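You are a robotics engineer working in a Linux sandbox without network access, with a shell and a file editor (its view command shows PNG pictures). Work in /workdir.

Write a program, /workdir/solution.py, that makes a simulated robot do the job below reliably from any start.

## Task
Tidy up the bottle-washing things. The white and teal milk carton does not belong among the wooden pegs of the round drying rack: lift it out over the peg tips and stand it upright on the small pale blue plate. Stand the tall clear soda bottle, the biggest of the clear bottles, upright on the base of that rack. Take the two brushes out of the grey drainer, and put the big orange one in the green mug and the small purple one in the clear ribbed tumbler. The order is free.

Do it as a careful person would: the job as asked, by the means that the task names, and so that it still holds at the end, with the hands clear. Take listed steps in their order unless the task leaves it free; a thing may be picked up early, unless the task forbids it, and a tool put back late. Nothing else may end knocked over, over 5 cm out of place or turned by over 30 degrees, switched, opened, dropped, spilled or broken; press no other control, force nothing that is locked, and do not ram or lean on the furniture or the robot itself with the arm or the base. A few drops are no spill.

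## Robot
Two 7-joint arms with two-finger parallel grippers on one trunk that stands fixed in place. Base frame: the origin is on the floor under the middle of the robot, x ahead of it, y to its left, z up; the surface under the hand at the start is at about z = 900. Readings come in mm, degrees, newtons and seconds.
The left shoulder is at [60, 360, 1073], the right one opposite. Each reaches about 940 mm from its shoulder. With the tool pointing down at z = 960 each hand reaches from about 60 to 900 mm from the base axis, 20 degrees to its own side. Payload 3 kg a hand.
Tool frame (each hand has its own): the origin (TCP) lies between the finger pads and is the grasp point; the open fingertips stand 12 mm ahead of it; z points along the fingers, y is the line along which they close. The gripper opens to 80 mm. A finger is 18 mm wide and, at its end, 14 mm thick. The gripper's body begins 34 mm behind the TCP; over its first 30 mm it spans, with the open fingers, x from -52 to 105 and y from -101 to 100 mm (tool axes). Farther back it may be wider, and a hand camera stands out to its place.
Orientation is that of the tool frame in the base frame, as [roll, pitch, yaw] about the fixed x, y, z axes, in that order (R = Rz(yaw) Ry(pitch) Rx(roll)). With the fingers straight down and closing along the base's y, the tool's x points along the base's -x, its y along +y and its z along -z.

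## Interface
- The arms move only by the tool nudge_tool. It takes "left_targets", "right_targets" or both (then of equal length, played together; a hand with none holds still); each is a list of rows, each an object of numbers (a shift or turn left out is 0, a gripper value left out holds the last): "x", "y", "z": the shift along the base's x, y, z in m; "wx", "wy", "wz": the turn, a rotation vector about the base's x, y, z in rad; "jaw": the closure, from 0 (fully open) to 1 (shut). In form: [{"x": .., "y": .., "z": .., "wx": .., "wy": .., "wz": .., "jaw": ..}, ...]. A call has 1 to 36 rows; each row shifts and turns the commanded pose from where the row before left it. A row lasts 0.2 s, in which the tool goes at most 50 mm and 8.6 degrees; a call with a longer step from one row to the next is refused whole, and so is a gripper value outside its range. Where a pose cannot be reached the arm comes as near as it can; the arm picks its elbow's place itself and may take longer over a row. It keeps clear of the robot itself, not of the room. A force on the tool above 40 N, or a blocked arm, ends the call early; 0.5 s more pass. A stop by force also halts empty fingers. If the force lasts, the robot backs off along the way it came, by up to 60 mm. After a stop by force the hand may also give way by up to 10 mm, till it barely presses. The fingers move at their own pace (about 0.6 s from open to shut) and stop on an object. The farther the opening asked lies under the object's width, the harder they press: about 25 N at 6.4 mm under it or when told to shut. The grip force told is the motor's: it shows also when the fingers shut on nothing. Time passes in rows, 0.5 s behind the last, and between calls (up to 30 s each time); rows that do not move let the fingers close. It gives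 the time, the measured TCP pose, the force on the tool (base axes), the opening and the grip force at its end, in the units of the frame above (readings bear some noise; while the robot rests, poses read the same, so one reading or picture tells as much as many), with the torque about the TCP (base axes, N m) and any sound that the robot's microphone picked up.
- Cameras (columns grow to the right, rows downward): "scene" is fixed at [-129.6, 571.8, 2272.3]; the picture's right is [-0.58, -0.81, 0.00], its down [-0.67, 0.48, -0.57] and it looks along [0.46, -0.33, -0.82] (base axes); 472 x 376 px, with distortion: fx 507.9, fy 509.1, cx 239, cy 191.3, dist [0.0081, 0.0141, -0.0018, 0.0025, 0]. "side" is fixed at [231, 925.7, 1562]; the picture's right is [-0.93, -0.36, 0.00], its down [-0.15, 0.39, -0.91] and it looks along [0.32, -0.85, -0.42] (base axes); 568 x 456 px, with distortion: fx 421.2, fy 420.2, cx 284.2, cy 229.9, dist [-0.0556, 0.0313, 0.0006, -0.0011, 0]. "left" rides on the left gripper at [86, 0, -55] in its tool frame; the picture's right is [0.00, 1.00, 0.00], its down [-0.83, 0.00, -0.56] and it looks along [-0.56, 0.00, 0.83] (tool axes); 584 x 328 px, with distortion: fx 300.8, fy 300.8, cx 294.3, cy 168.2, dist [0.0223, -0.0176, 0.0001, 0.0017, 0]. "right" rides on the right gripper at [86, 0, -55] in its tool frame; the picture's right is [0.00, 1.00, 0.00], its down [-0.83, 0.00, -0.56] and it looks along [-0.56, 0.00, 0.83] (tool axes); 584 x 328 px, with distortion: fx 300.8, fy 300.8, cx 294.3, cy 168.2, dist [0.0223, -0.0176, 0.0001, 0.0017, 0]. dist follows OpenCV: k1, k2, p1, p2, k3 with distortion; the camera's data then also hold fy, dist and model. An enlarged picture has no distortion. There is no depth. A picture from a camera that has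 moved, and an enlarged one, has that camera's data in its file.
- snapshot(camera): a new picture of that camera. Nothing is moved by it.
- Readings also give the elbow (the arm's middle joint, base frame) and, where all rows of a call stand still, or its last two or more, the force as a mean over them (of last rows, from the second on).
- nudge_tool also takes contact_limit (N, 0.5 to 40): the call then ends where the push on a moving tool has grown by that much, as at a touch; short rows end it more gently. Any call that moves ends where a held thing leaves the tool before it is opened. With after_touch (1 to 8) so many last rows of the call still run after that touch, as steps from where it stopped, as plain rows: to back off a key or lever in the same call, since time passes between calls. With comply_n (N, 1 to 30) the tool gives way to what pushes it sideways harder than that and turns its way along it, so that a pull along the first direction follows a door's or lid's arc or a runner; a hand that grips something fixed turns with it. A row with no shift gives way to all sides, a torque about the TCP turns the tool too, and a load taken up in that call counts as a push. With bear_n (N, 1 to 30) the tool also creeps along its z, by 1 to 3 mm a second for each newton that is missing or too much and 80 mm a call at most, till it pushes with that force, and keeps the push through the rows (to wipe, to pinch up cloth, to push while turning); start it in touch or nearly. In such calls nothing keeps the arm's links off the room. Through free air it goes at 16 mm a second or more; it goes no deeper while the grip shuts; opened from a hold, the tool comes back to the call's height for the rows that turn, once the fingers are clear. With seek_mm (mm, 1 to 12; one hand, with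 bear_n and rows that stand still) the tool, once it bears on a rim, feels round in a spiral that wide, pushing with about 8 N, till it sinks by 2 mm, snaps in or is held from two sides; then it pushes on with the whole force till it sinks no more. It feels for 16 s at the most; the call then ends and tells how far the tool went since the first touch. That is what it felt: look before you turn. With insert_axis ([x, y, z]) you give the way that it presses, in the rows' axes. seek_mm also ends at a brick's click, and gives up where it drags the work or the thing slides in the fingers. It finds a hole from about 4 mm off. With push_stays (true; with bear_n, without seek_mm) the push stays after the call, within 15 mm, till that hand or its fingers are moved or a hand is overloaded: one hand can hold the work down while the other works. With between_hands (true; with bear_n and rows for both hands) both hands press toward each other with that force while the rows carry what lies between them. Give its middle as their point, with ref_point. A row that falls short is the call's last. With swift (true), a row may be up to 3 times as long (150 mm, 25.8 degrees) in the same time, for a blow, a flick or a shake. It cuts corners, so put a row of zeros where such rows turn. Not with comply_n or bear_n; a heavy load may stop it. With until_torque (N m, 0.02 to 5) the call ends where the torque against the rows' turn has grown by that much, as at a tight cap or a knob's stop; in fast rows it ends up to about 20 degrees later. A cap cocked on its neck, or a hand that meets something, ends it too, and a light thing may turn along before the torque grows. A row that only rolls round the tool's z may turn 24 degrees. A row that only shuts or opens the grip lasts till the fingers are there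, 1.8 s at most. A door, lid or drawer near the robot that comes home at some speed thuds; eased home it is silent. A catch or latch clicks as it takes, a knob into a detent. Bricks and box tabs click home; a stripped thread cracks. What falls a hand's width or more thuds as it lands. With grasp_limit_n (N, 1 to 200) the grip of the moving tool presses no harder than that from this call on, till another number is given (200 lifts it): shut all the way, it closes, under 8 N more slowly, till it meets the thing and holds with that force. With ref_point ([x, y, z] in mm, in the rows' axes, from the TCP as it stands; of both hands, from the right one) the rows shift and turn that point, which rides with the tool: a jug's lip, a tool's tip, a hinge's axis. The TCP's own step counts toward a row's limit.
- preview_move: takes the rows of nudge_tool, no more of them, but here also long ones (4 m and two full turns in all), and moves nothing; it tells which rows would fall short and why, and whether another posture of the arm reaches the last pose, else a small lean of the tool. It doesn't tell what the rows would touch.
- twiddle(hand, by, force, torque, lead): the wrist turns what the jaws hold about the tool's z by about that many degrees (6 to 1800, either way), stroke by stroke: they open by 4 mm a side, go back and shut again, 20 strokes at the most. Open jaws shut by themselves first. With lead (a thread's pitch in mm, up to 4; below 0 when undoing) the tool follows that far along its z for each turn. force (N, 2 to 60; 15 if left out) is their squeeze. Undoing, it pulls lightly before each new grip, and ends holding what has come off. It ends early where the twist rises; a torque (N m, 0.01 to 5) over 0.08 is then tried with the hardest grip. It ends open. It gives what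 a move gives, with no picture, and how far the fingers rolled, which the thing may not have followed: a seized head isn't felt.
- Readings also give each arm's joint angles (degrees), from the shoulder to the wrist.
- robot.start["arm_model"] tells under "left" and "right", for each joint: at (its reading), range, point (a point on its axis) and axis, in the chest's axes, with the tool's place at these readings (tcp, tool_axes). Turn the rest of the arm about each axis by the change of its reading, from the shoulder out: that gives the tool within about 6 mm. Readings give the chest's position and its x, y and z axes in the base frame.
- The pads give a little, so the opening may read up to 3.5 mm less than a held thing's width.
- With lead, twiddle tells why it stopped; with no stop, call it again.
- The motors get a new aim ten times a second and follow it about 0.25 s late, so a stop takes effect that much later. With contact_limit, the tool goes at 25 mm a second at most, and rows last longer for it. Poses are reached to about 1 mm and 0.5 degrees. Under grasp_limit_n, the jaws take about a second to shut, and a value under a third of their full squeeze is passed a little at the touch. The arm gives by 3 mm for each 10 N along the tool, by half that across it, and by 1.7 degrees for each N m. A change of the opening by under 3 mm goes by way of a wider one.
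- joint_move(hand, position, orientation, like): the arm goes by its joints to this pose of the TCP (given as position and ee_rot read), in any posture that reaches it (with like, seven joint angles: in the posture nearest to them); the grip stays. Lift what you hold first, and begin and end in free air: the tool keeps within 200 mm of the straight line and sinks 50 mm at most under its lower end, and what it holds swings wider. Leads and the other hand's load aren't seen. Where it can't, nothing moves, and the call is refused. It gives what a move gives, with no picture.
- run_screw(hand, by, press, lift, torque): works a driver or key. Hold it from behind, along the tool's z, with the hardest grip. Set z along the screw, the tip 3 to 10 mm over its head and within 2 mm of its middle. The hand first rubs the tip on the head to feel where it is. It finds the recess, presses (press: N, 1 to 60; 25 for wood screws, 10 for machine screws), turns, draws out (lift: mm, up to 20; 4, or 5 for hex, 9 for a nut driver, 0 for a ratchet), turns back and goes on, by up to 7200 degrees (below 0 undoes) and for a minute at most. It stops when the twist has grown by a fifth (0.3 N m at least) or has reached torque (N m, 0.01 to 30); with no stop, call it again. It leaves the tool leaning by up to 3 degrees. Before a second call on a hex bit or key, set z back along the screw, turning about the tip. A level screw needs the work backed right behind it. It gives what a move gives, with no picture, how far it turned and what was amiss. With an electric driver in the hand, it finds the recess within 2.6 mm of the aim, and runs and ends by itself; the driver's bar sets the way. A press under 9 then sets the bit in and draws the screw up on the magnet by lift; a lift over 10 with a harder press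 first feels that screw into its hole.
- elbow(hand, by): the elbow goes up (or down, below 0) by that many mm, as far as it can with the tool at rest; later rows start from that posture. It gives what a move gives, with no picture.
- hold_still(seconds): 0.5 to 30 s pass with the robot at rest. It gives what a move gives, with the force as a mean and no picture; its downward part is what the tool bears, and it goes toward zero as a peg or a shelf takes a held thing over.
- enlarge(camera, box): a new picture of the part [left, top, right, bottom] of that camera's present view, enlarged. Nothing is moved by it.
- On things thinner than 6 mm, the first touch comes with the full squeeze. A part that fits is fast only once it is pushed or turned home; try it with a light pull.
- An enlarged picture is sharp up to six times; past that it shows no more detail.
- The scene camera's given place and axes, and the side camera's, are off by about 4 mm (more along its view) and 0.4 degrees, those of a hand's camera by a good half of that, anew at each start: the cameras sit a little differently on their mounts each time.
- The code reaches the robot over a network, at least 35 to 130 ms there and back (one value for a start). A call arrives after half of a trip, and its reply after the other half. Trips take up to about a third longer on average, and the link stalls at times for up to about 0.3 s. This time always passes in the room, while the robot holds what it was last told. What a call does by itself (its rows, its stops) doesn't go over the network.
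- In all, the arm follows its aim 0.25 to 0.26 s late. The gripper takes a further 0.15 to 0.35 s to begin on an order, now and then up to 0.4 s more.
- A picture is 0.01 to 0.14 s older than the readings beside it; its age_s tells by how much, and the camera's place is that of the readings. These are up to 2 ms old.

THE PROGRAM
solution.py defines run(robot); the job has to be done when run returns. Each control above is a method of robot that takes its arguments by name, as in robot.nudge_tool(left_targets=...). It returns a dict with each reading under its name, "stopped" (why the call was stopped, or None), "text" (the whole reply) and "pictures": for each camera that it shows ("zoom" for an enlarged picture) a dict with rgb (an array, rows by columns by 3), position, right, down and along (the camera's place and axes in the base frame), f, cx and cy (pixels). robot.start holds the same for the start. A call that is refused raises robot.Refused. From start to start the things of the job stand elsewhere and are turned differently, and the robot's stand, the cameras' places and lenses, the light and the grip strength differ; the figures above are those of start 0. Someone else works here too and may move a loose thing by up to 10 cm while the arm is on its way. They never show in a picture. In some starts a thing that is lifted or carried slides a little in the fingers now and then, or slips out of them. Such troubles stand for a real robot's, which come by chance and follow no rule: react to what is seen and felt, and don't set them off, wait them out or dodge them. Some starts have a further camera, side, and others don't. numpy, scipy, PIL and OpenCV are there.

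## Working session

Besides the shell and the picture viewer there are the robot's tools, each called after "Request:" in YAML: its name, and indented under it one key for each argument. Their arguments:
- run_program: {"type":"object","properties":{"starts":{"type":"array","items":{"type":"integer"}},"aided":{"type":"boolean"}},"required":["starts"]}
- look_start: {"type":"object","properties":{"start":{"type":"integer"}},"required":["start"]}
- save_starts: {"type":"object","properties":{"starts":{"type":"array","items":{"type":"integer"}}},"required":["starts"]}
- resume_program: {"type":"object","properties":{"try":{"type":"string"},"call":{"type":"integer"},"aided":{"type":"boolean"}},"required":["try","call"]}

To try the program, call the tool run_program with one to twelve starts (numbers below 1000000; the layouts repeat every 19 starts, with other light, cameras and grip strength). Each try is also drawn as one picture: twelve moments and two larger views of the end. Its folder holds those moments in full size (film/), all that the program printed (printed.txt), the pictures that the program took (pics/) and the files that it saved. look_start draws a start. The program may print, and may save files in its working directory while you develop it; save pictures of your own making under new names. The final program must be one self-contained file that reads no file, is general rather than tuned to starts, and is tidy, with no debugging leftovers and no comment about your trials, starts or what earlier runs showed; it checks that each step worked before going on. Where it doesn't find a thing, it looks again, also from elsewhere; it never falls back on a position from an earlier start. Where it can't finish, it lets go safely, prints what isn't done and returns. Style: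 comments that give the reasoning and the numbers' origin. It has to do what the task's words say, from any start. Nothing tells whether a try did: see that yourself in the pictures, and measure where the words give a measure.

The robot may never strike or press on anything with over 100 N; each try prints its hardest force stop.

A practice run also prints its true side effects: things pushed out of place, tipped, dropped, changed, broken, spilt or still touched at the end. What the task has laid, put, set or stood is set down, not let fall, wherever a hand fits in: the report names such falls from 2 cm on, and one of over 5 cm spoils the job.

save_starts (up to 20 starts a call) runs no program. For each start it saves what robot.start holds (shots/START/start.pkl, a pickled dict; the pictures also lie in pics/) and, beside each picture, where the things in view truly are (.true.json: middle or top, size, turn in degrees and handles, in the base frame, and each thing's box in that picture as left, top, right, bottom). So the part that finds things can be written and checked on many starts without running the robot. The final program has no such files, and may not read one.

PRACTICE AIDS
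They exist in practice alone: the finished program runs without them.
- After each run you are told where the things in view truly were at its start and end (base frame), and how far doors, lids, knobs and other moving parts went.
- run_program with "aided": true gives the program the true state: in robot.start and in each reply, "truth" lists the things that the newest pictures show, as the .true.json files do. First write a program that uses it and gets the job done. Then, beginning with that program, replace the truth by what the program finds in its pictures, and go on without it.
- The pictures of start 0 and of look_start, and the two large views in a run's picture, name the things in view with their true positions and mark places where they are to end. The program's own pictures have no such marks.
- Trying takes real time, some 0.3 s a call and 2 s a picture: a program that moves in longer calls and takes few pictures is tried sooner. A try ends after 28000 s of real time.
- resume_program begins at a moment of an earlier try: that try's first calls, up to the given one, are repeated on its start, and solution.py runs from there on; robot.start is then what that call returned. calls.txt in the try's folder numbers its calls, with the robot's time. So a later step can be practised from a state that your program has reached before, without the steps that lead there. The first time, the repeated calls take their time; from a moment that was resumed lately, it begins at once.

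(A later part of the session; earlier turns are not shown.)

View /workdir/v/m.png

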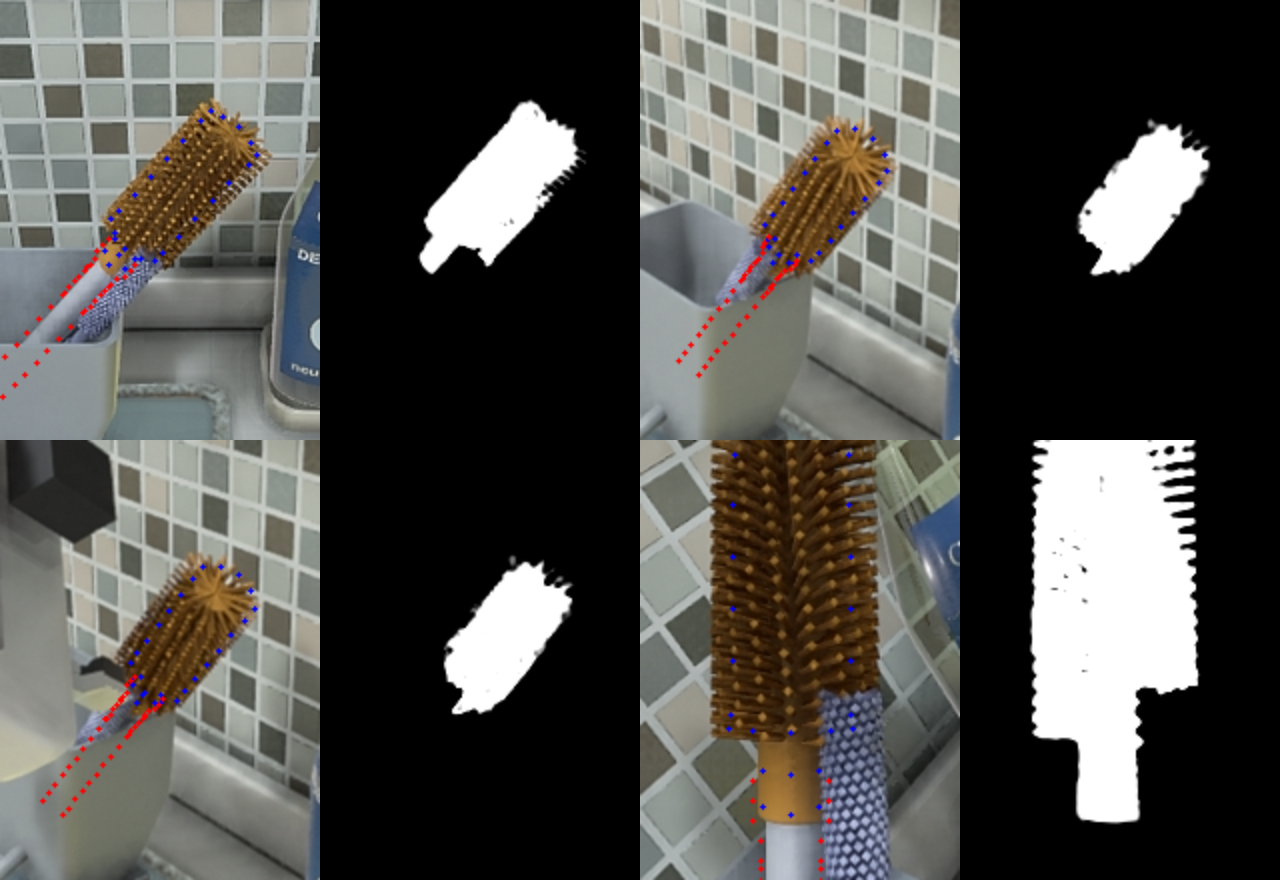

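```bash
cd /workdir && cat src/p0_head.py src/p1_see.py
```

```text
"""Tidy up the bottle-washing things.

The orange brush goes into the green mug, the purple brush into the tumbler, the milk carton from
the drying rack onto the plate, and the soda bottle onto the rack's base.

Every thing is found by matching its measured shape to the pictures of the hand cameras. One hand
works while the other watches from the side. Grasps, set-downs and paths are picked from many
candidates by the room they leave. After each step the result is looked at, and a step that did
not work is begun again from wherever the thing now is.

Lengths are in mm and angles in degrees. A pose is a 4 x 4 matrix in the base frame, and most
functions take a stack of poses as well as a single one.
"""
import itertools

import cv2
import numpy as np
from scipy.spatial import KDTree
from scipy.spatial.transform import Rotation

COUNTER = 900.0  # height of the work surface, from the robot's description
SINK = COUNTER - 170  # the lowest place to which a thing can fall within reach
DRAINER_RIM = 130.0  # above the counter
OVER_RIM = 22.0  # room left under a load where it passes over a rim or the peg tips
UP = np.array([0.0, 0.0, 1.0])
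FLAT = np.array([1.0, 1.0, 0.0])


# ---------------------------------------------------------------------------------- geometry

def unit(v):
    v = np.asarray(v, float)
    return v / np.maximum(np.linalg.norm(v, axis=-1, keepdims=True), 1e-9)


def vectors(x, y, z):
    return np.stack(np.broadcast_arrays(x, y, z), -1)


def direction(heading, dip=0.0):
    """The unit vector with that compass heading (0 is ahead), dipping below the horizontal."""
    heading, dip = np.radians(heading), np.radians(dip)
    return vectors(np.cos(heading) * np.cos(dip), np.sin(heading) * np.cos(dip), -np.sin(dip))


def heading_of(v):
    return np.degrees(np.arctan2(v[..., 1], v[..., 0]))


def angle_between(a, b):
    return np.degrees(np.arccos(np.clip(np.sum(unit(a) * unit(b), -1), -1, 1)))


def flat_distance(a, b):
    return np.linalg.norm((a - b) * FLAT, axis=-1)


def pose_of(position, rotation=np.eye(3)):
    position = np.asarray(position, float)
    pose = np.zeros(np.broadcast_shapes(position.shape[:-1], rotation.shape[:-2]) + (4, 4))
    pose[..., :3, :3], pose[..., :3, 3], pose[..., 3, 3] = rotation, position, 1
    return pose


def place(pose):
    return pose[..., :3, 3]


def axis(pose, index=2):
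    return pose[..., :3, index]


def tilt(pose):
    return angle_between(axis(pose), UP)


def shifted(pose, by):
    return pose_of(place(pose) + by, pose[..., :3, :3])


def turn(about, degrees=1.0):
    """Rotation matrices about unit vectors; with degrees left out, from rotation vectors."""
    vector = np.asarray(about, float) * np.asarray(degrees, float)[..., None]
    matrix = Rotation.from_rotvec(vector.reshape(-1, 3), degrees=True).as_matrix()
    return matrix.reshape(vector.shape[:-1] + (3, 3))


def turn_between(start, end):
    """The rotation vector (base axes, degrees) that leads from one pose to another."""
    matrix = end[..., :3, :3] @ np.swapaxes(start[..., :3, :3], -1, -2)
    vector = Rotation.from_matrix(matrix.reshape(-1, 3, 3)).as_rotvec(degrees=True)
    return vector.reshape(matrix.shape[:-1])


def frame(z, towards_x):
    """The rotation with that z axis whose x axis lies as near as it can to towards_x."""
    z = unit(z)
    y = unit(np.cross(z, towards_x))
    return np.stack(np.broadcast_arrays(np.cross(y, z), y, z), -1)


def between(start, end, share):
    share = np.asarray(share, float)[..., None]
    return pose_of(place(start) + (place(end) - place(start)) * share,
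                   turn(turn_between(start, end) * share) @ start[..., :3, :3])


def transform(pose, points):
    return points @ np.swapaxes(pose[..., :3, :3], -1, -2) + place(pose)[..., None, :]


def combinations(*choices):
    """One flat array for each argument; together they run through all combinations."""
    return np.array(list(itertools.product(*choices)), float).T


# ------------------------------------------------------------------------------------ seeing

# A colour is a sector of the plane (log red/green, log blue/green) after white balance, which
# shade and exposure hardly change: hue, half its range, least and most saturation. The values
# were read off pictures of the things. The ranges part the orange brush from the bananas (-76),
# and the purple one from the rack and the soap label (130).
COLOURS = {
    "green": (-120, 22, 0.25, 9),
    "orange": (-60, 11, 0.40, 9),
    "purple": (98, 20, 0.12, 9),
    "teal": (178, 20, 0.22, 9),
    "slate": (128, 22, 0.09, 9),
    "pale blue": (168, 30, 0.05, 0.25),
    "wood": (-58, 25, 0.07, 0.40),
}


class View:
    """A picture, freed of distortion, with maps of its edges and colours."""

    def __init__(self, picture, white=None):
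        self.rgb = np.ascontiguousarray(picture["rgb"])
        self.height, self.width = self.rgb.shape[:2]
        lens = np.array([[picture["f"], 0, picture["cx"]],
                         [0, picture.get("fy", picture["f"]), picture["cy"]], [0, 0, 1]], float)
        if picture.get("dist") is not None:
            maps = cv2.initUndistortRectifyMap(lens, np.array(picture["dist"], float), None, lens,
                                               (self.width, self.height), cv2.CV_32FC1)
            self.rgb = cv2.remap(self.rgb, *maps, cv2.INTER_CUBIC, borderMode=cv2.BORDER_REPLICATE)
        self.eye, self.focal = np.array(picture["position"], float), picture["f"]
        self.projection = lens @ np.array([picture["right"], picture["down"], picture["along"]])
        # The 8 grey levels keep the grain of dark parts from being blown up by the logarithm.
        self.log = np.log(cv2.GaussianBlur(self.rgb.astype(np.float32), (0, 0), 0.8) + 8)
        chroma = self.log[..., [0, 2]] - self.log[..., 1:2]
        self.white = self._white(chroma) if white is None else white
        self.chroma = chroma - self.white
        self._maps = {}

    def _white(self, chroma):
        """In a picture of the counter, white is the commonest tint of the brighter half."""
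        light = self.log.mean(2)
        bright = chroma[(light >= np.median(light)) & (light <= np.percentile(light, 97))]
        white = np.median(bright, 0)
        for radius in (0.12, 0.08, 0.05, 0.05):
            near = bright[np.linalg.norm(bright - white, axis=1) < radius]
            white = near.mean(0) if len(near) else white
        return white

    def _edges(self):
        """Edge strength (0 to 1) times the cosine and sine of twice the edge's direction.

        Doubling the angle drops which side is the darker one: clear things are lighter than
        their background in one view and darker in the next. Strength is taken relative to the
        strongest edge nearby, so that a faint outline counts as much as a bold one.
        """
        gx, gy = (cv2.Scharr(self.log, cv2.CV_32F, *order, scale=1 / 32)
                  for order in ((1, 0), (0, 1)))
        xx, yy, xy = (gx * gx).mean(2), (gy * gy).mean(2), (gx * gy).mean(2)
        strength = np.sqrt(xx + yy)
        grain = 0.008  # about twice the gradient that the grain makes on the bare counter
        scale = (strength + 1e-6) * np.hypot(cv2.dilate(strength, np.ones((5, 5))), grain)
        return np.dstack([(yy - xx) / scale, -2 * xy / scale])

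    def _gleams(self):
        """The same for thin bright lines, which is how the rim of a clear thing shows."""
        light = self.log.mean(2)
        light = cv2.GaussianBlur(light, (0, 0), 0.6) + 2 * cv2.GaussianBlur(light, (0, 0), 1.8)
        xx, yy, xy = (cv2.Sobel(light, cv2.CV_32F, *order, scale=1 / 4)
                      for order in ((2, 0), (0, 2), (1, 1)))
        oneway = np.hypot(xx - yy, 2 * xy) + 1e-6
        strength = np.clip(-(xx + yy), 0, oneway)
        scale = strength / oneway / np.hypot(cv2.dilate(strength, np.ones((5, 5))), 0.02)
        return np.dstack([(xx - yy) * scale, 2 * xy * scale])

    def _colour(self, name):
        hue, spread, least, most = COLOURS[name]
        off = np.abs((heading_of(self.chroma) - hue + 180) % 360 - 180)
        saturation = np.linalg.norm(self.chroma, axis=2)
        margin = np.minimum(1 - off / spread,
                            np.minimum(saturation / least - 1, 1 - saturation / most))
        return np.clip(0.5 + 2 * margin, 0, 1)

    def map(self, kind, blur=0.0):
        if (kind, blur) not in self._maps:
            if blur:
                # Blurring flattens a line; the gain brings a clean edge back to about 1.
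                gain = 1 if kind in COLOURS else np.hypot(1, blur / (1.4 if kind == "edge" else 0.9))
                found = np.clip(cv2.GaussianBlur(self.map(kind), (0, 0), blur) * gain, -1, 1)
            elif kind in COLOURS:
                found = self._colour(kind)
            else:
                found = self._edges() if kind == "edge" else self._gleams()
            self._maps[kind, blur] = found.astype(np.float32)
        return self._maps[kind, blur]

    def pixels(self, rays):
        """Columns, rows and visibility of points already multiplied by the projection."""
        depth = np.maximum(rays[..., 2], 1)
        u, v = (rays[..., 0] / depth).astype(np.float32), (rays[..., 1] / depth).astype(np.float32)
        return u, v, (depth > 20) & (u > 1) & (v > 1) & (u < self.width - 2) & (v < self.height - 2)

    def sample(self, image, points):
        """The image's values at a table of points of the room, and which points are in view."""
        u, v, seen = self.pixels((points - self.eye) @ self.projection.T)
        return cv2.remap(image, u, v, cv2.INTER_LINEAR), seen

    def agreement(self, poses, marks, blur):
        """For each pose, the summed agreement with marks, their weight in view and in all."""
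        kind, points, tangents, weights = marks
        onto = np.swapaxes(self.projection @ poses[:, :3, :3], 1, 2).astype(np.float32)
        origin = ((place(poses) - self.eye) @ self.projection.T).astype(np.float32)
        u, v, seen = self.pixels(points.astype(np.float32) @ onto + origin[:, None])
        values = cv2.remap(self.map(kind, blur), u, v, cv2.INTER_LINEAR)
        if kind not in COLOURS:
            tangents = tangents.astype(np.float32) @ onto
            du, dv = tangents[..., 0] - u * tangents[..., 2], tangents[..., 1] - v * tangents[..., 2]
            values = ((values[..., 0] * (du * du - dv * dv) + values[..., 1] * 2 * du * dv)
                      / (du * du + dv * dv + 1e-9))
        weights = np.broadcast_to(weights, seen.shape)
        return (values * weights * seen).sum(1), (weights * seen).sum(1), weights.sum(1)


# A shape's own frame has its origin in the middle of its foot and z along its length. From the
# camera's place in that frame (eye, one row for each pose tried), a shape tells what a picture
# should show: groups of marks (kind, points, tangents, weights), each with its share of the score.

def around(eye, height, radius, angle):
    """Points about the z axis; the angle (radians) counts from the side that faces the eye."""
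    angle = (np.arctan2(eye[:, 1:2], eye[:, 0:1]) + angle).astype(np.float32)
    return vectors(radius * np.cos(angle), radius * np.sin(angle), height)


def ring_edges(eye, height, radius, count, arc=360, kind="edge"):
    angle = np.radians(arc) * ((np.arange(count) + 0.5) / count - 0.5)
    return kind, around(eye, height, radius, angle), around(eye, 0, 1, angle + np.pi / 2), 1


def outline(eye, profile, count):
    """Points and tangents of the two sides of a turned profile, and whether they show."""
    heights, radii = np.array(profile, float).T
    height = np.tile(np.linspace(heights[0], heights[-1], 2 * count + 1)[1::2], 2)
    radius = np.interp(height, heights, radii)
    slope = np.interp(height + 0.5, heights, radii) - np.interp(height - 0.5, heights, radii)
    # The outline lies where the surface's normal is square to the line of sight.
    cosine = (radius + slope * (eye[:, 2:] - height)) / (np.hypot(eye[:, :1], eye[:, 1:2]) + 1e-6)
    angle = np.arccos(np.clip(cosine, -1, 1)) * np.repeat([1, -1], count)
    return around(eye, height, radius, angle), around(eye, 1, slope, angle), np.abs(cosine) < 1


def patch(colour, eye, heights, radii, angles):
    height, radius, angle = combinations(heights, radii, np.radians(angles))
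    return colour, around(eye, height, radius, angle), None, 1


def beyond_end(colour, eye, height, radius, outward):
    """Marks just past the outline of a cylinder's end (outward is +1 at its top, -1 at its foot)."""
    far_side = np.where((eye[:, 2:] - height) * outward > 0, np.pi, 0)
    return colour, around(eye, height, radius, far_side + np.linspace(-1.2, 1.2, 5)), None, 1


ALL_ROUND = np.arange(0, 360, 30)

# The sizes below were measured in enlarged pictures of each thing.


def plate_marks(eye):
    return [(0.5, ring_edges(eye, 19, 88, 40)),
            (0.5, patch("pale blue", eye, [15], [62, 80], ALL_ROUND)),
            (-0.4, patch("pale blue", eye, [19], [97], ALL_ROUND))]


def mug_marks(eye):
    return [(0.35, ring_edges(eye, 118, 45.5, 24)),
            (0.2, ("edge", *outline(eye, [(5, 41), (118, 46)], 6))),
            (0.45, patch("green", eye, [12, 45, 80, 108], [42], [-55, -20, 20, 55])),
            (-0.3, ("green", *outline(eye, [(0, 50), (118, 54)], 4)))]


def tumbler_marks(eye):
    height, angle = combinations([55, 70, 85, 100, 115], np.radians([-40, -20, 0, 20, 40]))
    return [(0.5, ring_edges(eye, 134, 32.3, 32, kind="gleam")),
            (0.1, ring_edges(eye, 1, 27.5, 16)),
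            (0.15, ("edge", *outline(eye, [(0, 28.5), (135, 34)], 8))),
            (0.25, ("edge", around(eye, height, 32, angle), UP[None], 1))]  # the ribs


def bottle_marks(eye):
    return [(0.25, ring_edges(eye, 224, 18, 16, kind="gleam")),
            (0.25, ring_edges(eye, 2, 35.5, 20)),
            (0.5, ("edge", *outline(eye, [(0, 36), (139, 37.5), (203, 19.5), (225, 19.5)], 12)))]


# Six pegs, 12 mm thick, on a circle of 61 mm radius; their tips are 200 and 170 mm up in turn.
PEGS = direction(np.arange(0, 360, 60)) * 61 + np.outer([200, 170] * 3, UP)
RACK_BASE = 22


def rack_base_marks(eye):
    return [(0.35, ring_edges(eye, RACK_BASE, 85, 30)),
            (0.15, ring_edges(eye, 1, 87, 10, arc=140)),
            (0.5, patch("slate", eye, [RACK_BASE], [77], ALL_ROUND)),
            (-0.4, patch("slate", eye, [RACK_BASE / 2], [108], ALL_ROUND))]


def rack_marks(eye):
    peg, share = combinations(range(len(PEGS)), [0.2, 0.45, 0.7, 0.87, 0.93, 0.98])
    tips = PEGS[peg.astype(int)]
    middle = tips * vectors(1, 1, share)
    side = 6 * unit(np.cross(eye[:, None] - middle, UP))
    sides = np.concatenate([middle + side, middle - side], 1)
    return ([(0.5 * weight, marks) for weight, marks in rack_base_marks(eye)]
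            + [(0.25, ("edge", sides, UP[None], 1)), (0.25, ("wood", middle, None, 1))])


CARTON_HALF = np.array([46.0, 30.0, 95.0])


def carton_marks(eye):
    """The box's edges, and the teal band (148 to 188 mm up) on all sides but the one at +y."""
    points, tangents, shows = [], [], []
    middle = CARTON_HALF * UP
    for along, (a, b) in enumerate(((1, 2), (0, 2), (0, 1))):
        steps = np.linspace(-0.85, 0.85, 7 if along == 2 else 5)
        for sign_a, sign_b, step in itertools.product((1, -1), (1, -1), steps):
            corner = np.zeros(3)
            corner[[a, b, along]] = sign_a, sign_b, step
            points.append(middle + corner * (CARTON_HALF - 1.2))  # the edges are rounded
            tangents.append(np.eye(3)[along])
            shows.append((((eye - middle) * corner)[:, [a, b]] > CARTON_HALF[[a, b]]).any(1))

    def band(heights):
        side, step, height = combinations([0, 180, 270], [-0.75, 0, 0.75], heights)
        normal = direction(side)
        spots = (normal + direction(side + 90) * step[:, None]) * CARTON_HALF + np.outer(height, UP)
        return "teal", spots, None, np.sum(unit(eye[:, None] - spots) * normal, -1) > 0.15

    return [(0.6, ("edge", np.array(points), np.array(tangents), np.array(shows).T)),
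            (0.4, band([153, 183])), (-0.3, band([110, 140]))]


def big_head_marks(eye):
    """The bristles (165 to 245 mm from the foot, 20 mm radius) and the collar below them."""
    return [(0.3, ("orange", *outline(eye, [(165, 15), (245, 15)], 6))),
            (-0.3, ("orange", *outline(eye, [(165, 22), (245, 22)], 6))),
            (0.1, beyond_end("orange", eye, 242, 16, 1)), (-0.1, beyond_end("orange", eye, 248, 21, 1)),
            (0.1, beyond_end("orange", eye, 169, 16, -1)),
            (0.15, patch("orange", eye, [149, 158], [7], [0, 90, 270])),
            (-0.15, beyond_end("orange", eye, 142, 11, -1)),
            (0.25, ("edge", *outline(eye, [(110, 7.4), (144, 7.4), (145, 9.4), (158, 9.4)], 10)))]


def big_brush_marks(eye):
    return ([(0.7 * weight, marks) for weight, marks in big_head_marks(eye)]
            + [(0.3, ("edge", *outline(eye, [(0, 7.4), (140, 7.4)], 12)))])


def small_head_marks(eye):
    """The last 36 mm of the purple brush, which is all that shows above a rim."""
    return [(0.7, patch("purple", eye, [137, 147, 157, 164, 168], [4.5], [0, 90, 180, 270])),
            (0.3, ("edge", *outline(eye, [(134, 6.5), (170, 6.5)], 8))),
            (-0.35, ("purple", *outline(eye, [(134, 9), (170, 9)], 5))),
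            (-0.2, beyond_end("purple", eye, 172.5, 6.5, 1))]


def small_brush_marks(eye):
    profile = np.array([(0, 4.3), (100, 4.3), (101, 2.9), (112, 2.9), (113, 6.5), (170, 6.5)])
    return [(0.5, ("purple", *outline(eye, profile - [0, 1.7], 28))),
            (0.5, ("edge", *outline(eye, profile, 42))),
            (-0.4, ("purple", *outline(eye, profile + [0, 2], 28)))]


def score(marks, views, poses, blur):
    """How well the views show a shape at each of the poses: 0 by chance, near 1 at best."""
    if len(poses) > 4000:
        return np.concatenate([score(marks, views, part, blur)
                               for part in np.array_split(poses, len(poses) // 3000 + 1)])
    sums = 0
    for view in views:
        groups = marks(np.einsum("nji,nj->ni", poses[:, :3, :3], view.eye - place(poses)))
        # A near view is blurred more, so that it forgives the same error in mm as a far one.
        nearness = view.focal / np.linalg.norm(view.eye - place(poses[0]) - 150 * axis(poses[0]))
        sums = sums + np.array([view.agreement(poses, group, blur * np.clip(round(nearness), 1, 2))
                                for _, group in groups])
    # A match that lies in one view alone, or at a picture's border, counts for less.
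    least = min(0.6, 2 / len(views)) * sums[:, 2] + 1
    return np.array([share for share, _ in groups]) @ (sums[:, 0] / np.maximum(sums[:, 1], least))


def refine(marks, views, pose, freedom, pivot=0.0, blurs=(2.5,) * 5 + (1.2,) * 4):
    """Climb to the best pose nearby, by the cross-entropy method; gives it with its score.

    Each row of freedom is one way in which the pose may be off, and by about how much: a shift
    and a rotation vector, in base axes. Turns are about the point pivot mm up the shape.
    """
    random = np.random.default_rng(0)
    freedom = np.array(freedom, float)
    mean, spread = np.zeros(len(freedom)), np.eye(len(freedom))
    for blur in blurs:
        tries = random.multivariate_normal(mean, spread, 60 * len(freedom))
        tries[0] = mean
        change = tries @ freedom
        rotation = turn(change[:, 3:]) @ pose[:3, :3]
        poses = pose_of(place(pose) + change[:, :3] + pivot * (axis(pose) - rotation[:, :, 2]),
                        rotation)
        scores = score(marks, views, poses, blur)
        best = np.argsort(-scores)[:len(tries) // 8]
        mean, spread = tries[best].mean(0), 0.85 * np.cov(tries[best].T) + 0.15 * spread
    return poses[best[0]], scores[best[0]]


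def best_match(marks, views, poses, freedom, pivot=0.0, peaks=6):
    """Score many poses, refine the best few that are distinct, and give the winner."""
    scores = score(marks, views, poses, 2.5)
    results = []
    for _ in range(peaks):
        pose = poses[scores.argmax()]
        results.append(refine(marks, views, pose, freedom, pivot))
        same_turn = np.abs(poses[:, :3, :3] - pose[:3, :3]).max((1, 2)) < 0.4
        scores[(np.linalg.norm(place(poses) - place(pose), axis=1) < 20) & same_turn] = -1
    return max(results, key=lambda result: result[1])


def colour_spots(colour, views, low, high, step):
    """The points of a box in the room that have the colour in most views that see them."""
    x, y, z = (np.arange(a, b + 1, step) for a, b in zip(low, high))
    points = vectors(x[:, None, None], y[:, None], z).reshape(len(x), -1, 3)
    votes, voters = 0, 0
    for view in views:
        value, seen = view.sample(view.map(colour), points)
        votes, voters = votes + (value > 0.5) * seen * 1, voters + seen * 1
    return points[(votes >= min(2, len(views))) & (votes >= 0.6 * voters)]


def wall_distance(views):
    """The x of the tiled wall: the plane on which the views agree best about the tiles."""
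    y, z = np.arange(-400.0, 500, 4), COUNTER + np.arange(40.0, 300, 4)
    best = (-1.0, 0.0)
    for x in np.arange(700.0, 1250, 4):
        samples = [view.sample(view.log[..., 1], vectors(x, y[:, None], z)) for view in views]
        details = [(image - cv2.blur(image, (9, 9))) * cv2.erode(np.uint8(seen), np.ones((9, 9)))
                   for image, seen in samples]
        together = sum(np.sum(a * b) for a, b in itertools.combinations(details, 2))
        apart = sum(np.sum((a * a + b * b) * (a * b != 0)) / 2
                    for a, b in itertools.combinations(details, 2))
        best = max(best, (together / (apart + 10), x))
    return best[1]
```

```bash
cd /workdir && cat src/p2_things.py
```

```text
# ------------------------------------------------------------------------------------ things

class Solid:
    """A cylinder or box that rises from a pose along its z axis. Weight 1 marks a sure obstacle."""

    def __init__(self, pose, height, radius=0.0, half=(0.0, 0.0), weight=1.0):
        self.pose, self.height, self.radius, self.half = pose, height, radius, half
        self.weight = weight

    @classmethod
    def block(cls, low, high, weight=1.0):
        size = np.subtract(high, low)
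        return cls(pose_of(low + size * FLAT / 2), size[2], half=size[:2] / 2, weight=weight)

    def distance(self, points):
        def outside(a, b):
            return np.hypot(np.maximum(a, 0), np.maximum(b, 0)) + np.minimum(np.maximum(a, b), 0)

        local = (points - place(self.pose)) @ self.pose[:3, :3]
        x, y, z = np.moveaxis(np.abs(local - UP * self.height / 2), -1, 0)
        return outside(outside(x - self.half[0], y - self.half[1]) - self.radius,
                       z - self.height / 2)


def spins(step, end=360):
    return pose_of(np.zeros(3), turn(UP, np.arange(0, end, step)))


def grip(height, slant, aside=0.0):
    """Tool poses in a thing's frame. At slant 0 the tool points at the foot; with more, it comes
    more from the side, with its camera on the side of the foot."""
    return pose_of(vectors(aside, 0, height), turn([0, 1, 0], 180 - np.asarray(slant, float)))


def freedoms(x=0, y=0, z=0, about_x=0, about_y=0, about_z=0):
    rows = np.diag([x, y, z, about_x, about_y, about_z])
    return rows[rows.any(1)]


def grid(low, high, step):
    x, y = np.meshgrid(np.arange(low[0], high[0], step), np.arange(low[1], high[1], step))
    return vectors(x.ravel(), y.ravel(), COUNTER)


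class Thing:
    """A round thing that stands on the counter. Its pose is None until it has been seen."""

    def __init__(self, room, name, marks, height, radius, least_score, floor=0.0):
        self.room, self.name, self.marks = room, name, marks
        self.height, self.radius, self.floor = height, radius, floor
        self.least_score = least_score
        self.pose = None
        self.not_at = []  # places where it seemed to be from afar, but was not

    def middle(self):
        return place(self.pose) + axis(self.pose) * self.height / 2

    def landmarks(self):
        """The points that a picture of the thing should show."""
        return transform(self.pose, np.outer([0.15, 0.5, 1], UP * self.height))

    def solids(self):
        return [Solid(self.pose, self.height, self.radius)]

    def search(self, views, low, high):
        """The best match to the views within a box of the room: its pose and score."""
        spots = self.room.vacant(grid(low, high, 6), self)
        return best_match(self.marks, views, pose_of(spots), freedoms(4, 4))


class Rack(Thing):
    def solids(self):
        feet = transform(self.pose, PEGS * FLAT)
        return ([Solid(self.pose, RACK_BASE, self.radius)]
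                + [Solid(pose_of(foot), peg[2], 6) for foot, peg in zip(feet, PEGS)])

    def search(self, views, low, high):
        base, _ = best_match(rack_base_marks, views, pose_of(grid(low, high, 8)), freedoms(5, 5))
        return best_match(self.marks, views, base @ spins(4, 120), freedoms(3, 3, about_z=3))


class Load(Thing):
    """A thing to be moved onto or into its goal."""

    symmetry = 15  # the thing is the same to the fingers after a turn by this about its axis
    opening = 80.0  # of the fingers on their way to it and from it

    def __init__(self, goal, *arguments):
        super().__init__(goal.room, *arguments)
        self.goal = goal

    def end_poses(self):
        """The poses in which it may be let go, and the cost of each."""
        return shifted(spins(10), place(self.goal.pose) + UP * self.goal.floor), np.zeros(36)

    def is_done(self):
        # Neither the plate's well nor the ring of pegs leaves more play than 22 mm.
        return tilt(self.pose) < 10 and flat_distance(place(self.pose), place(self.goal.pose)) < 22

    def lift(self):
        """How far it must go straight up to be free."""
        rack, foot = self.room.rack, place(self.pose)
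        if rack.pose is not None and flat_distance(foot, place(rack.pose)) < rack.radius:
            return COUNTER + rack.height + OVER_RIM - foot[2]
        return 15.0 if tilt(self.pose) < 20 else 60.0

    def lying(self, spots, height, roll=0.0):
        """Poses on its side, pointing every way, with the middle of its axis above the spots."""
        ways = frame(direction(np.arange(0, 360, 8)), UP) @ turn(UP, roll)
        feet = spots[:, None] + UP * height - ways[..., 2] * self.height / 2
        return pose_of(feet, ways).reshape(-1, 4, 4)


class Carton(Load):
    symmetry = 180
    width, opening = 60.0, 74.0  # opened wider, a finger would meet the peg beside the carton
    # The carton weighs 1 kg and swings in a grip that is far from its middle. The more the hand
    # slants, the higher and the nearer to the edge it must grip for its palm to clear the top.
    grips = grip([170, 170, 170, 172, 172, 172, 172, 176, 176], [0, 0, 0, 15, 15, -15, -15, 30, -30],
                 [0, -9, 9, 0, -9, 0, 9, -10, 10])
    grip_costs = np.array([0, 0.05, 0.05, 0, 0.05, 0, 0.05, 0.2, 0.2])

    def solids(self):
        return [Solid(self.pose, self.height, half=CARTON_HALF[:2])]

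    def search(self, views, low, high):
        spots = grid(low, high, 9)
        teal = colour_spots("teal", views, [*low[:2], COUNTER], [*high[:2], COUNTER + 220], 12)
        # Only places that have the band's colour above them are worth trying in every turn.
        spots = spots[np.argsort(-KDTree(teal * FLAT).query_ball_point(
            spots * FLAT, 55, return_length=True), kind="stable")[:600]]
        poses = shifted(spins(10), self.room.supported(spots)[:, None]).reshape(-1, 4, 4)
        return best_match(self.marks, views, poses, freedoms(5, 5, about_z=5))


class Bottle(Load):
    width = 39.0
    # Standing in the rack, only the neck (from 203 mm up) is above the pegs.
    slants = np.arange(-60, 61, 15)
    grips, grip_costs = grip(211, slants), (slants / 60) ** 2

    def solids(self):
        return [Solid(self.pose, 180, self.radius), Solid(self.pose, self.height, 20)]

    def search(self, views, low, high):
        spots = self.room.supported(self.room.vacant(grid(low, high, 6), self))
        standing = best_match(self.marks, views, pose_of(spots), freedoms(4, 4))
        if standing[1] > 1.3 * self.least_score:
            return standing
        lying = best_match(self.marks, views, self.lying(grid(low, high, 9), self.radius),
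                           freedoms(5, 5, about_z=4), self.height / 2, peaks=8)
        return max(standing, lying, key=lambda match: match[1])


class Brush(Load):
    """It stands head up, with its handle down in the drainer, so it is taken by the head."""

    def landmarks(self):
        return transform(self.pose, np.outer([self.head - 20, self.head, self.height], UP))

    def solids(self):
        head = shifted(self.pose, axis(self.pose) * self.height * 2 / 3)
        return [Solid(self.pose, self.height, 5), Solid(head, self.height / 3, self.radius)]

    def search(self, views, low, high):
        spots = colour_spots(self.colour, views, [*low[:2], SINK], [*high[:2], COUNTER + 260], 7)
        if not len(spots):
            return None, 0.0
        spots = np.random.default_rng(0).permutation(spots)[:200]
        matches = [(None, 0.0)]
        # Of a brush that stands in something, only the head can be counted on to show; but then
        # its foot must be about as low as the floors of the drainer and the cups.
        for marks, rises in ((self.head_marks, (45, 55, 65, 80)), (self.marks, (0, 20))):
            ways = frame(direction(*combinations(np.arange(0, 360, 10), -np.array(rises))), UP)
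            poses = pose_of(spots[:, None] - ways[..., 2] * self.head, ways).reshape(-1, 4, 4)
            slack = np.inf if marks is self.marks else 30
            poses = poses[np.abs(place(poses)[:, 2] - COUNTER - 20) < slack]
            if len(poses):
                pose, quality = best_match(marks, views, poses, freedoms(5, 5, 5, 6, 6, 6), self.head)
                if abs(place(pose)[2] - COUNTER - 20) < slack:
                    matches.append((pose, quality))
        return max(matches, key=lambda match: match[1])

    def end_poses(self):
        """It is set down leaning nearly as it will rest, so that it only sinks against the rim."""
        toward = direction(ALL_ROUND)
        feet = place(self.goal.pose) + UP * (self.goal.floor + 2) - toward * self.foot_aside
        leaning = pose_of(feet, frame(direction(ALL_ROUND, self.lean - 90), UP))
        poses = (leaning[:, None] @ spins(15)).reshape(-1, 4, 4)
        # The head should not hang in the way to the other cup.
        heads, costs = place(poses) + axis(poses) * self.height, np.zeros(len(poses))
        for cup in (self.room.mug, self.room.tumbler):
            if cup is not self.goal and cup.pose is not None:
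                costs += 3 * np.exp(-flat_distance(heads, place(cup.pose)) / 60)
        return poses, costs

    def is_done(self):
        foot, along = place(self.pose), axis(self.pose)
        if tilt(self.pose) > 45 or foot[2] > COUNTER + 40:
            return False
        at_rim = foot + along * (COUNTER + self.goal.height - foot[2]) / along[2]
        return flat_distance(at_rim, place(self.goal.pose)) < self.goal.radius + 3

    def lift(self):
        return max(COUNTER + DRAINER_RIM + OVER_RIM - place(self.pose)[2], 30.0)


class BigBrush(Brush):
    colour, head, head_marks = "orange", 205.0, staticmethod(big_head_marks)
    width = 19.0  # the bristles give way down to their core
    lean, foot_aside = 24.0, 22.0  # leaves 9 mm to the mug's wall below and 15 mm to its rim
    # With less slant, the end of the head would meet the palm.
    grips, grip_costs = grip(202, [55, 70, 85, -55, -70, -85]), np.zeros(6)


class SmallBrush(Brush):
    colour, head, head_marks = "purple", 153.0, staticmethod(small_head_marks)
    width, opening = 8.0, 50.0
    lean, foot_aside = 12.0, 12.0  # leaves 9 mm to the tumbler's wall, below and at the rim
    grips, grip_costs = grip(157, [25, 40, 55, 70, 85, -25, -40, -55, -70, -85]), np.zeros(10)


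class Room:
    """What is known of the counter and the things on it."""

    def __init__(self):
        self.wall = None
        # Height, radius, the least score that counts as seen, and the height of the inner floor.
        self.rack = Rack(self, "drying rack", rack_marks, 200, 88, 0.25, RACK_BASE)
        self.plate = Thing(self, "plate", plate_marks, 19, 88, 0.3, 5)
        self.mug = Thing(self, "mug", mug_marks, 118, 46, 0.3, 9)
        self.tumbler = Thing(self, "tumbler", tumbler_marks, 135, 34, 0.3, 7)
        self.carton = Carton(self.plate, "milk carton", carton_marks, 190, 55, 0.3)
        self.bottle = Bottle(self.rack, "soda bottle", bottle_marks, 225, 37.5, 0.3)
        self.big_brush = BigBrush(self.mug, "orange brush", big_brush_marks, 245, 20, 0.35)
        self.small_brush = SmallBrush(self.tumbler, "purple brush", small_brush_marks, 170, 6.5, 0.35)
        self.things = [self.rack, self.plate, self.mug, self.carton, self.bottle, self.tumbler,
                       self.big_brush, self.small_brush]

    def vacant(self, spots, thing):
        """The spots that are not inside one of the things that are surer to be found than this."""
        for other in self.things[:self.things.index(thing)]:
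            for solid in other.solids() if other.pose is not None else []:
                spots = spots[solid.distance(spots + 60 * UP) > thing.radius / 2]
        for spot in thing.not_at:
            spots = spots[flat_distance(spots, spot) > 50]
        return spots

    def supported(self, spots):
        """The spots of the counter, raised where they lie on the rack's base or on the plate."""
        for support in (self.rack, self.plate):
            if support.pose is not None:
                on_it = flat_distance(spots, place(support.pose)) < 60
                spots = spots + np.outer(on_it * support.floor, UP)
        return spots

    def solids(self, without=()):
        known = [thing for thing in self.things if thing.pose is not None and thing not in without]
        return self.fixtures() + [solid for thing in known for solid in thing.solids()]

    def fixtures(self):
        far, wall = 2000.0, self.wall
        solids = [Solid.block([-far, -far, 0], [far, far, COUNTER])]
        if wall is not None:
            # The cabinets stand out 312 mm from the wall, from 589 mm above the counter. Along
            # the wall stand other things: low ones like the drainer, and tall ones like the soap.
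            solids += [Solid.block([wall, -far, 0], [far, far, far]),
                       Solid.block([wall - 312, -far, COUNTER + 589], [far, far, far]),
                       Solid.block([wall - 170, -far, 0], [far, far, COUNTER + DRAINER_RIM], 0.05),
                       Solid.block([wall - 110, -far, 0], [far, far, COUNTER + 280], 0.03)]
        if wall is not None and self.rack.pose is not None:
            # Right of the rack, the baby bottles and the steriliser reach farther out.
            solids.append(Solid.block([wall - 355, -far, 0],
                                      [far, place(self.rack.pose)[1] - 210, COUNTER + 270], 0.1))
        return solids
```

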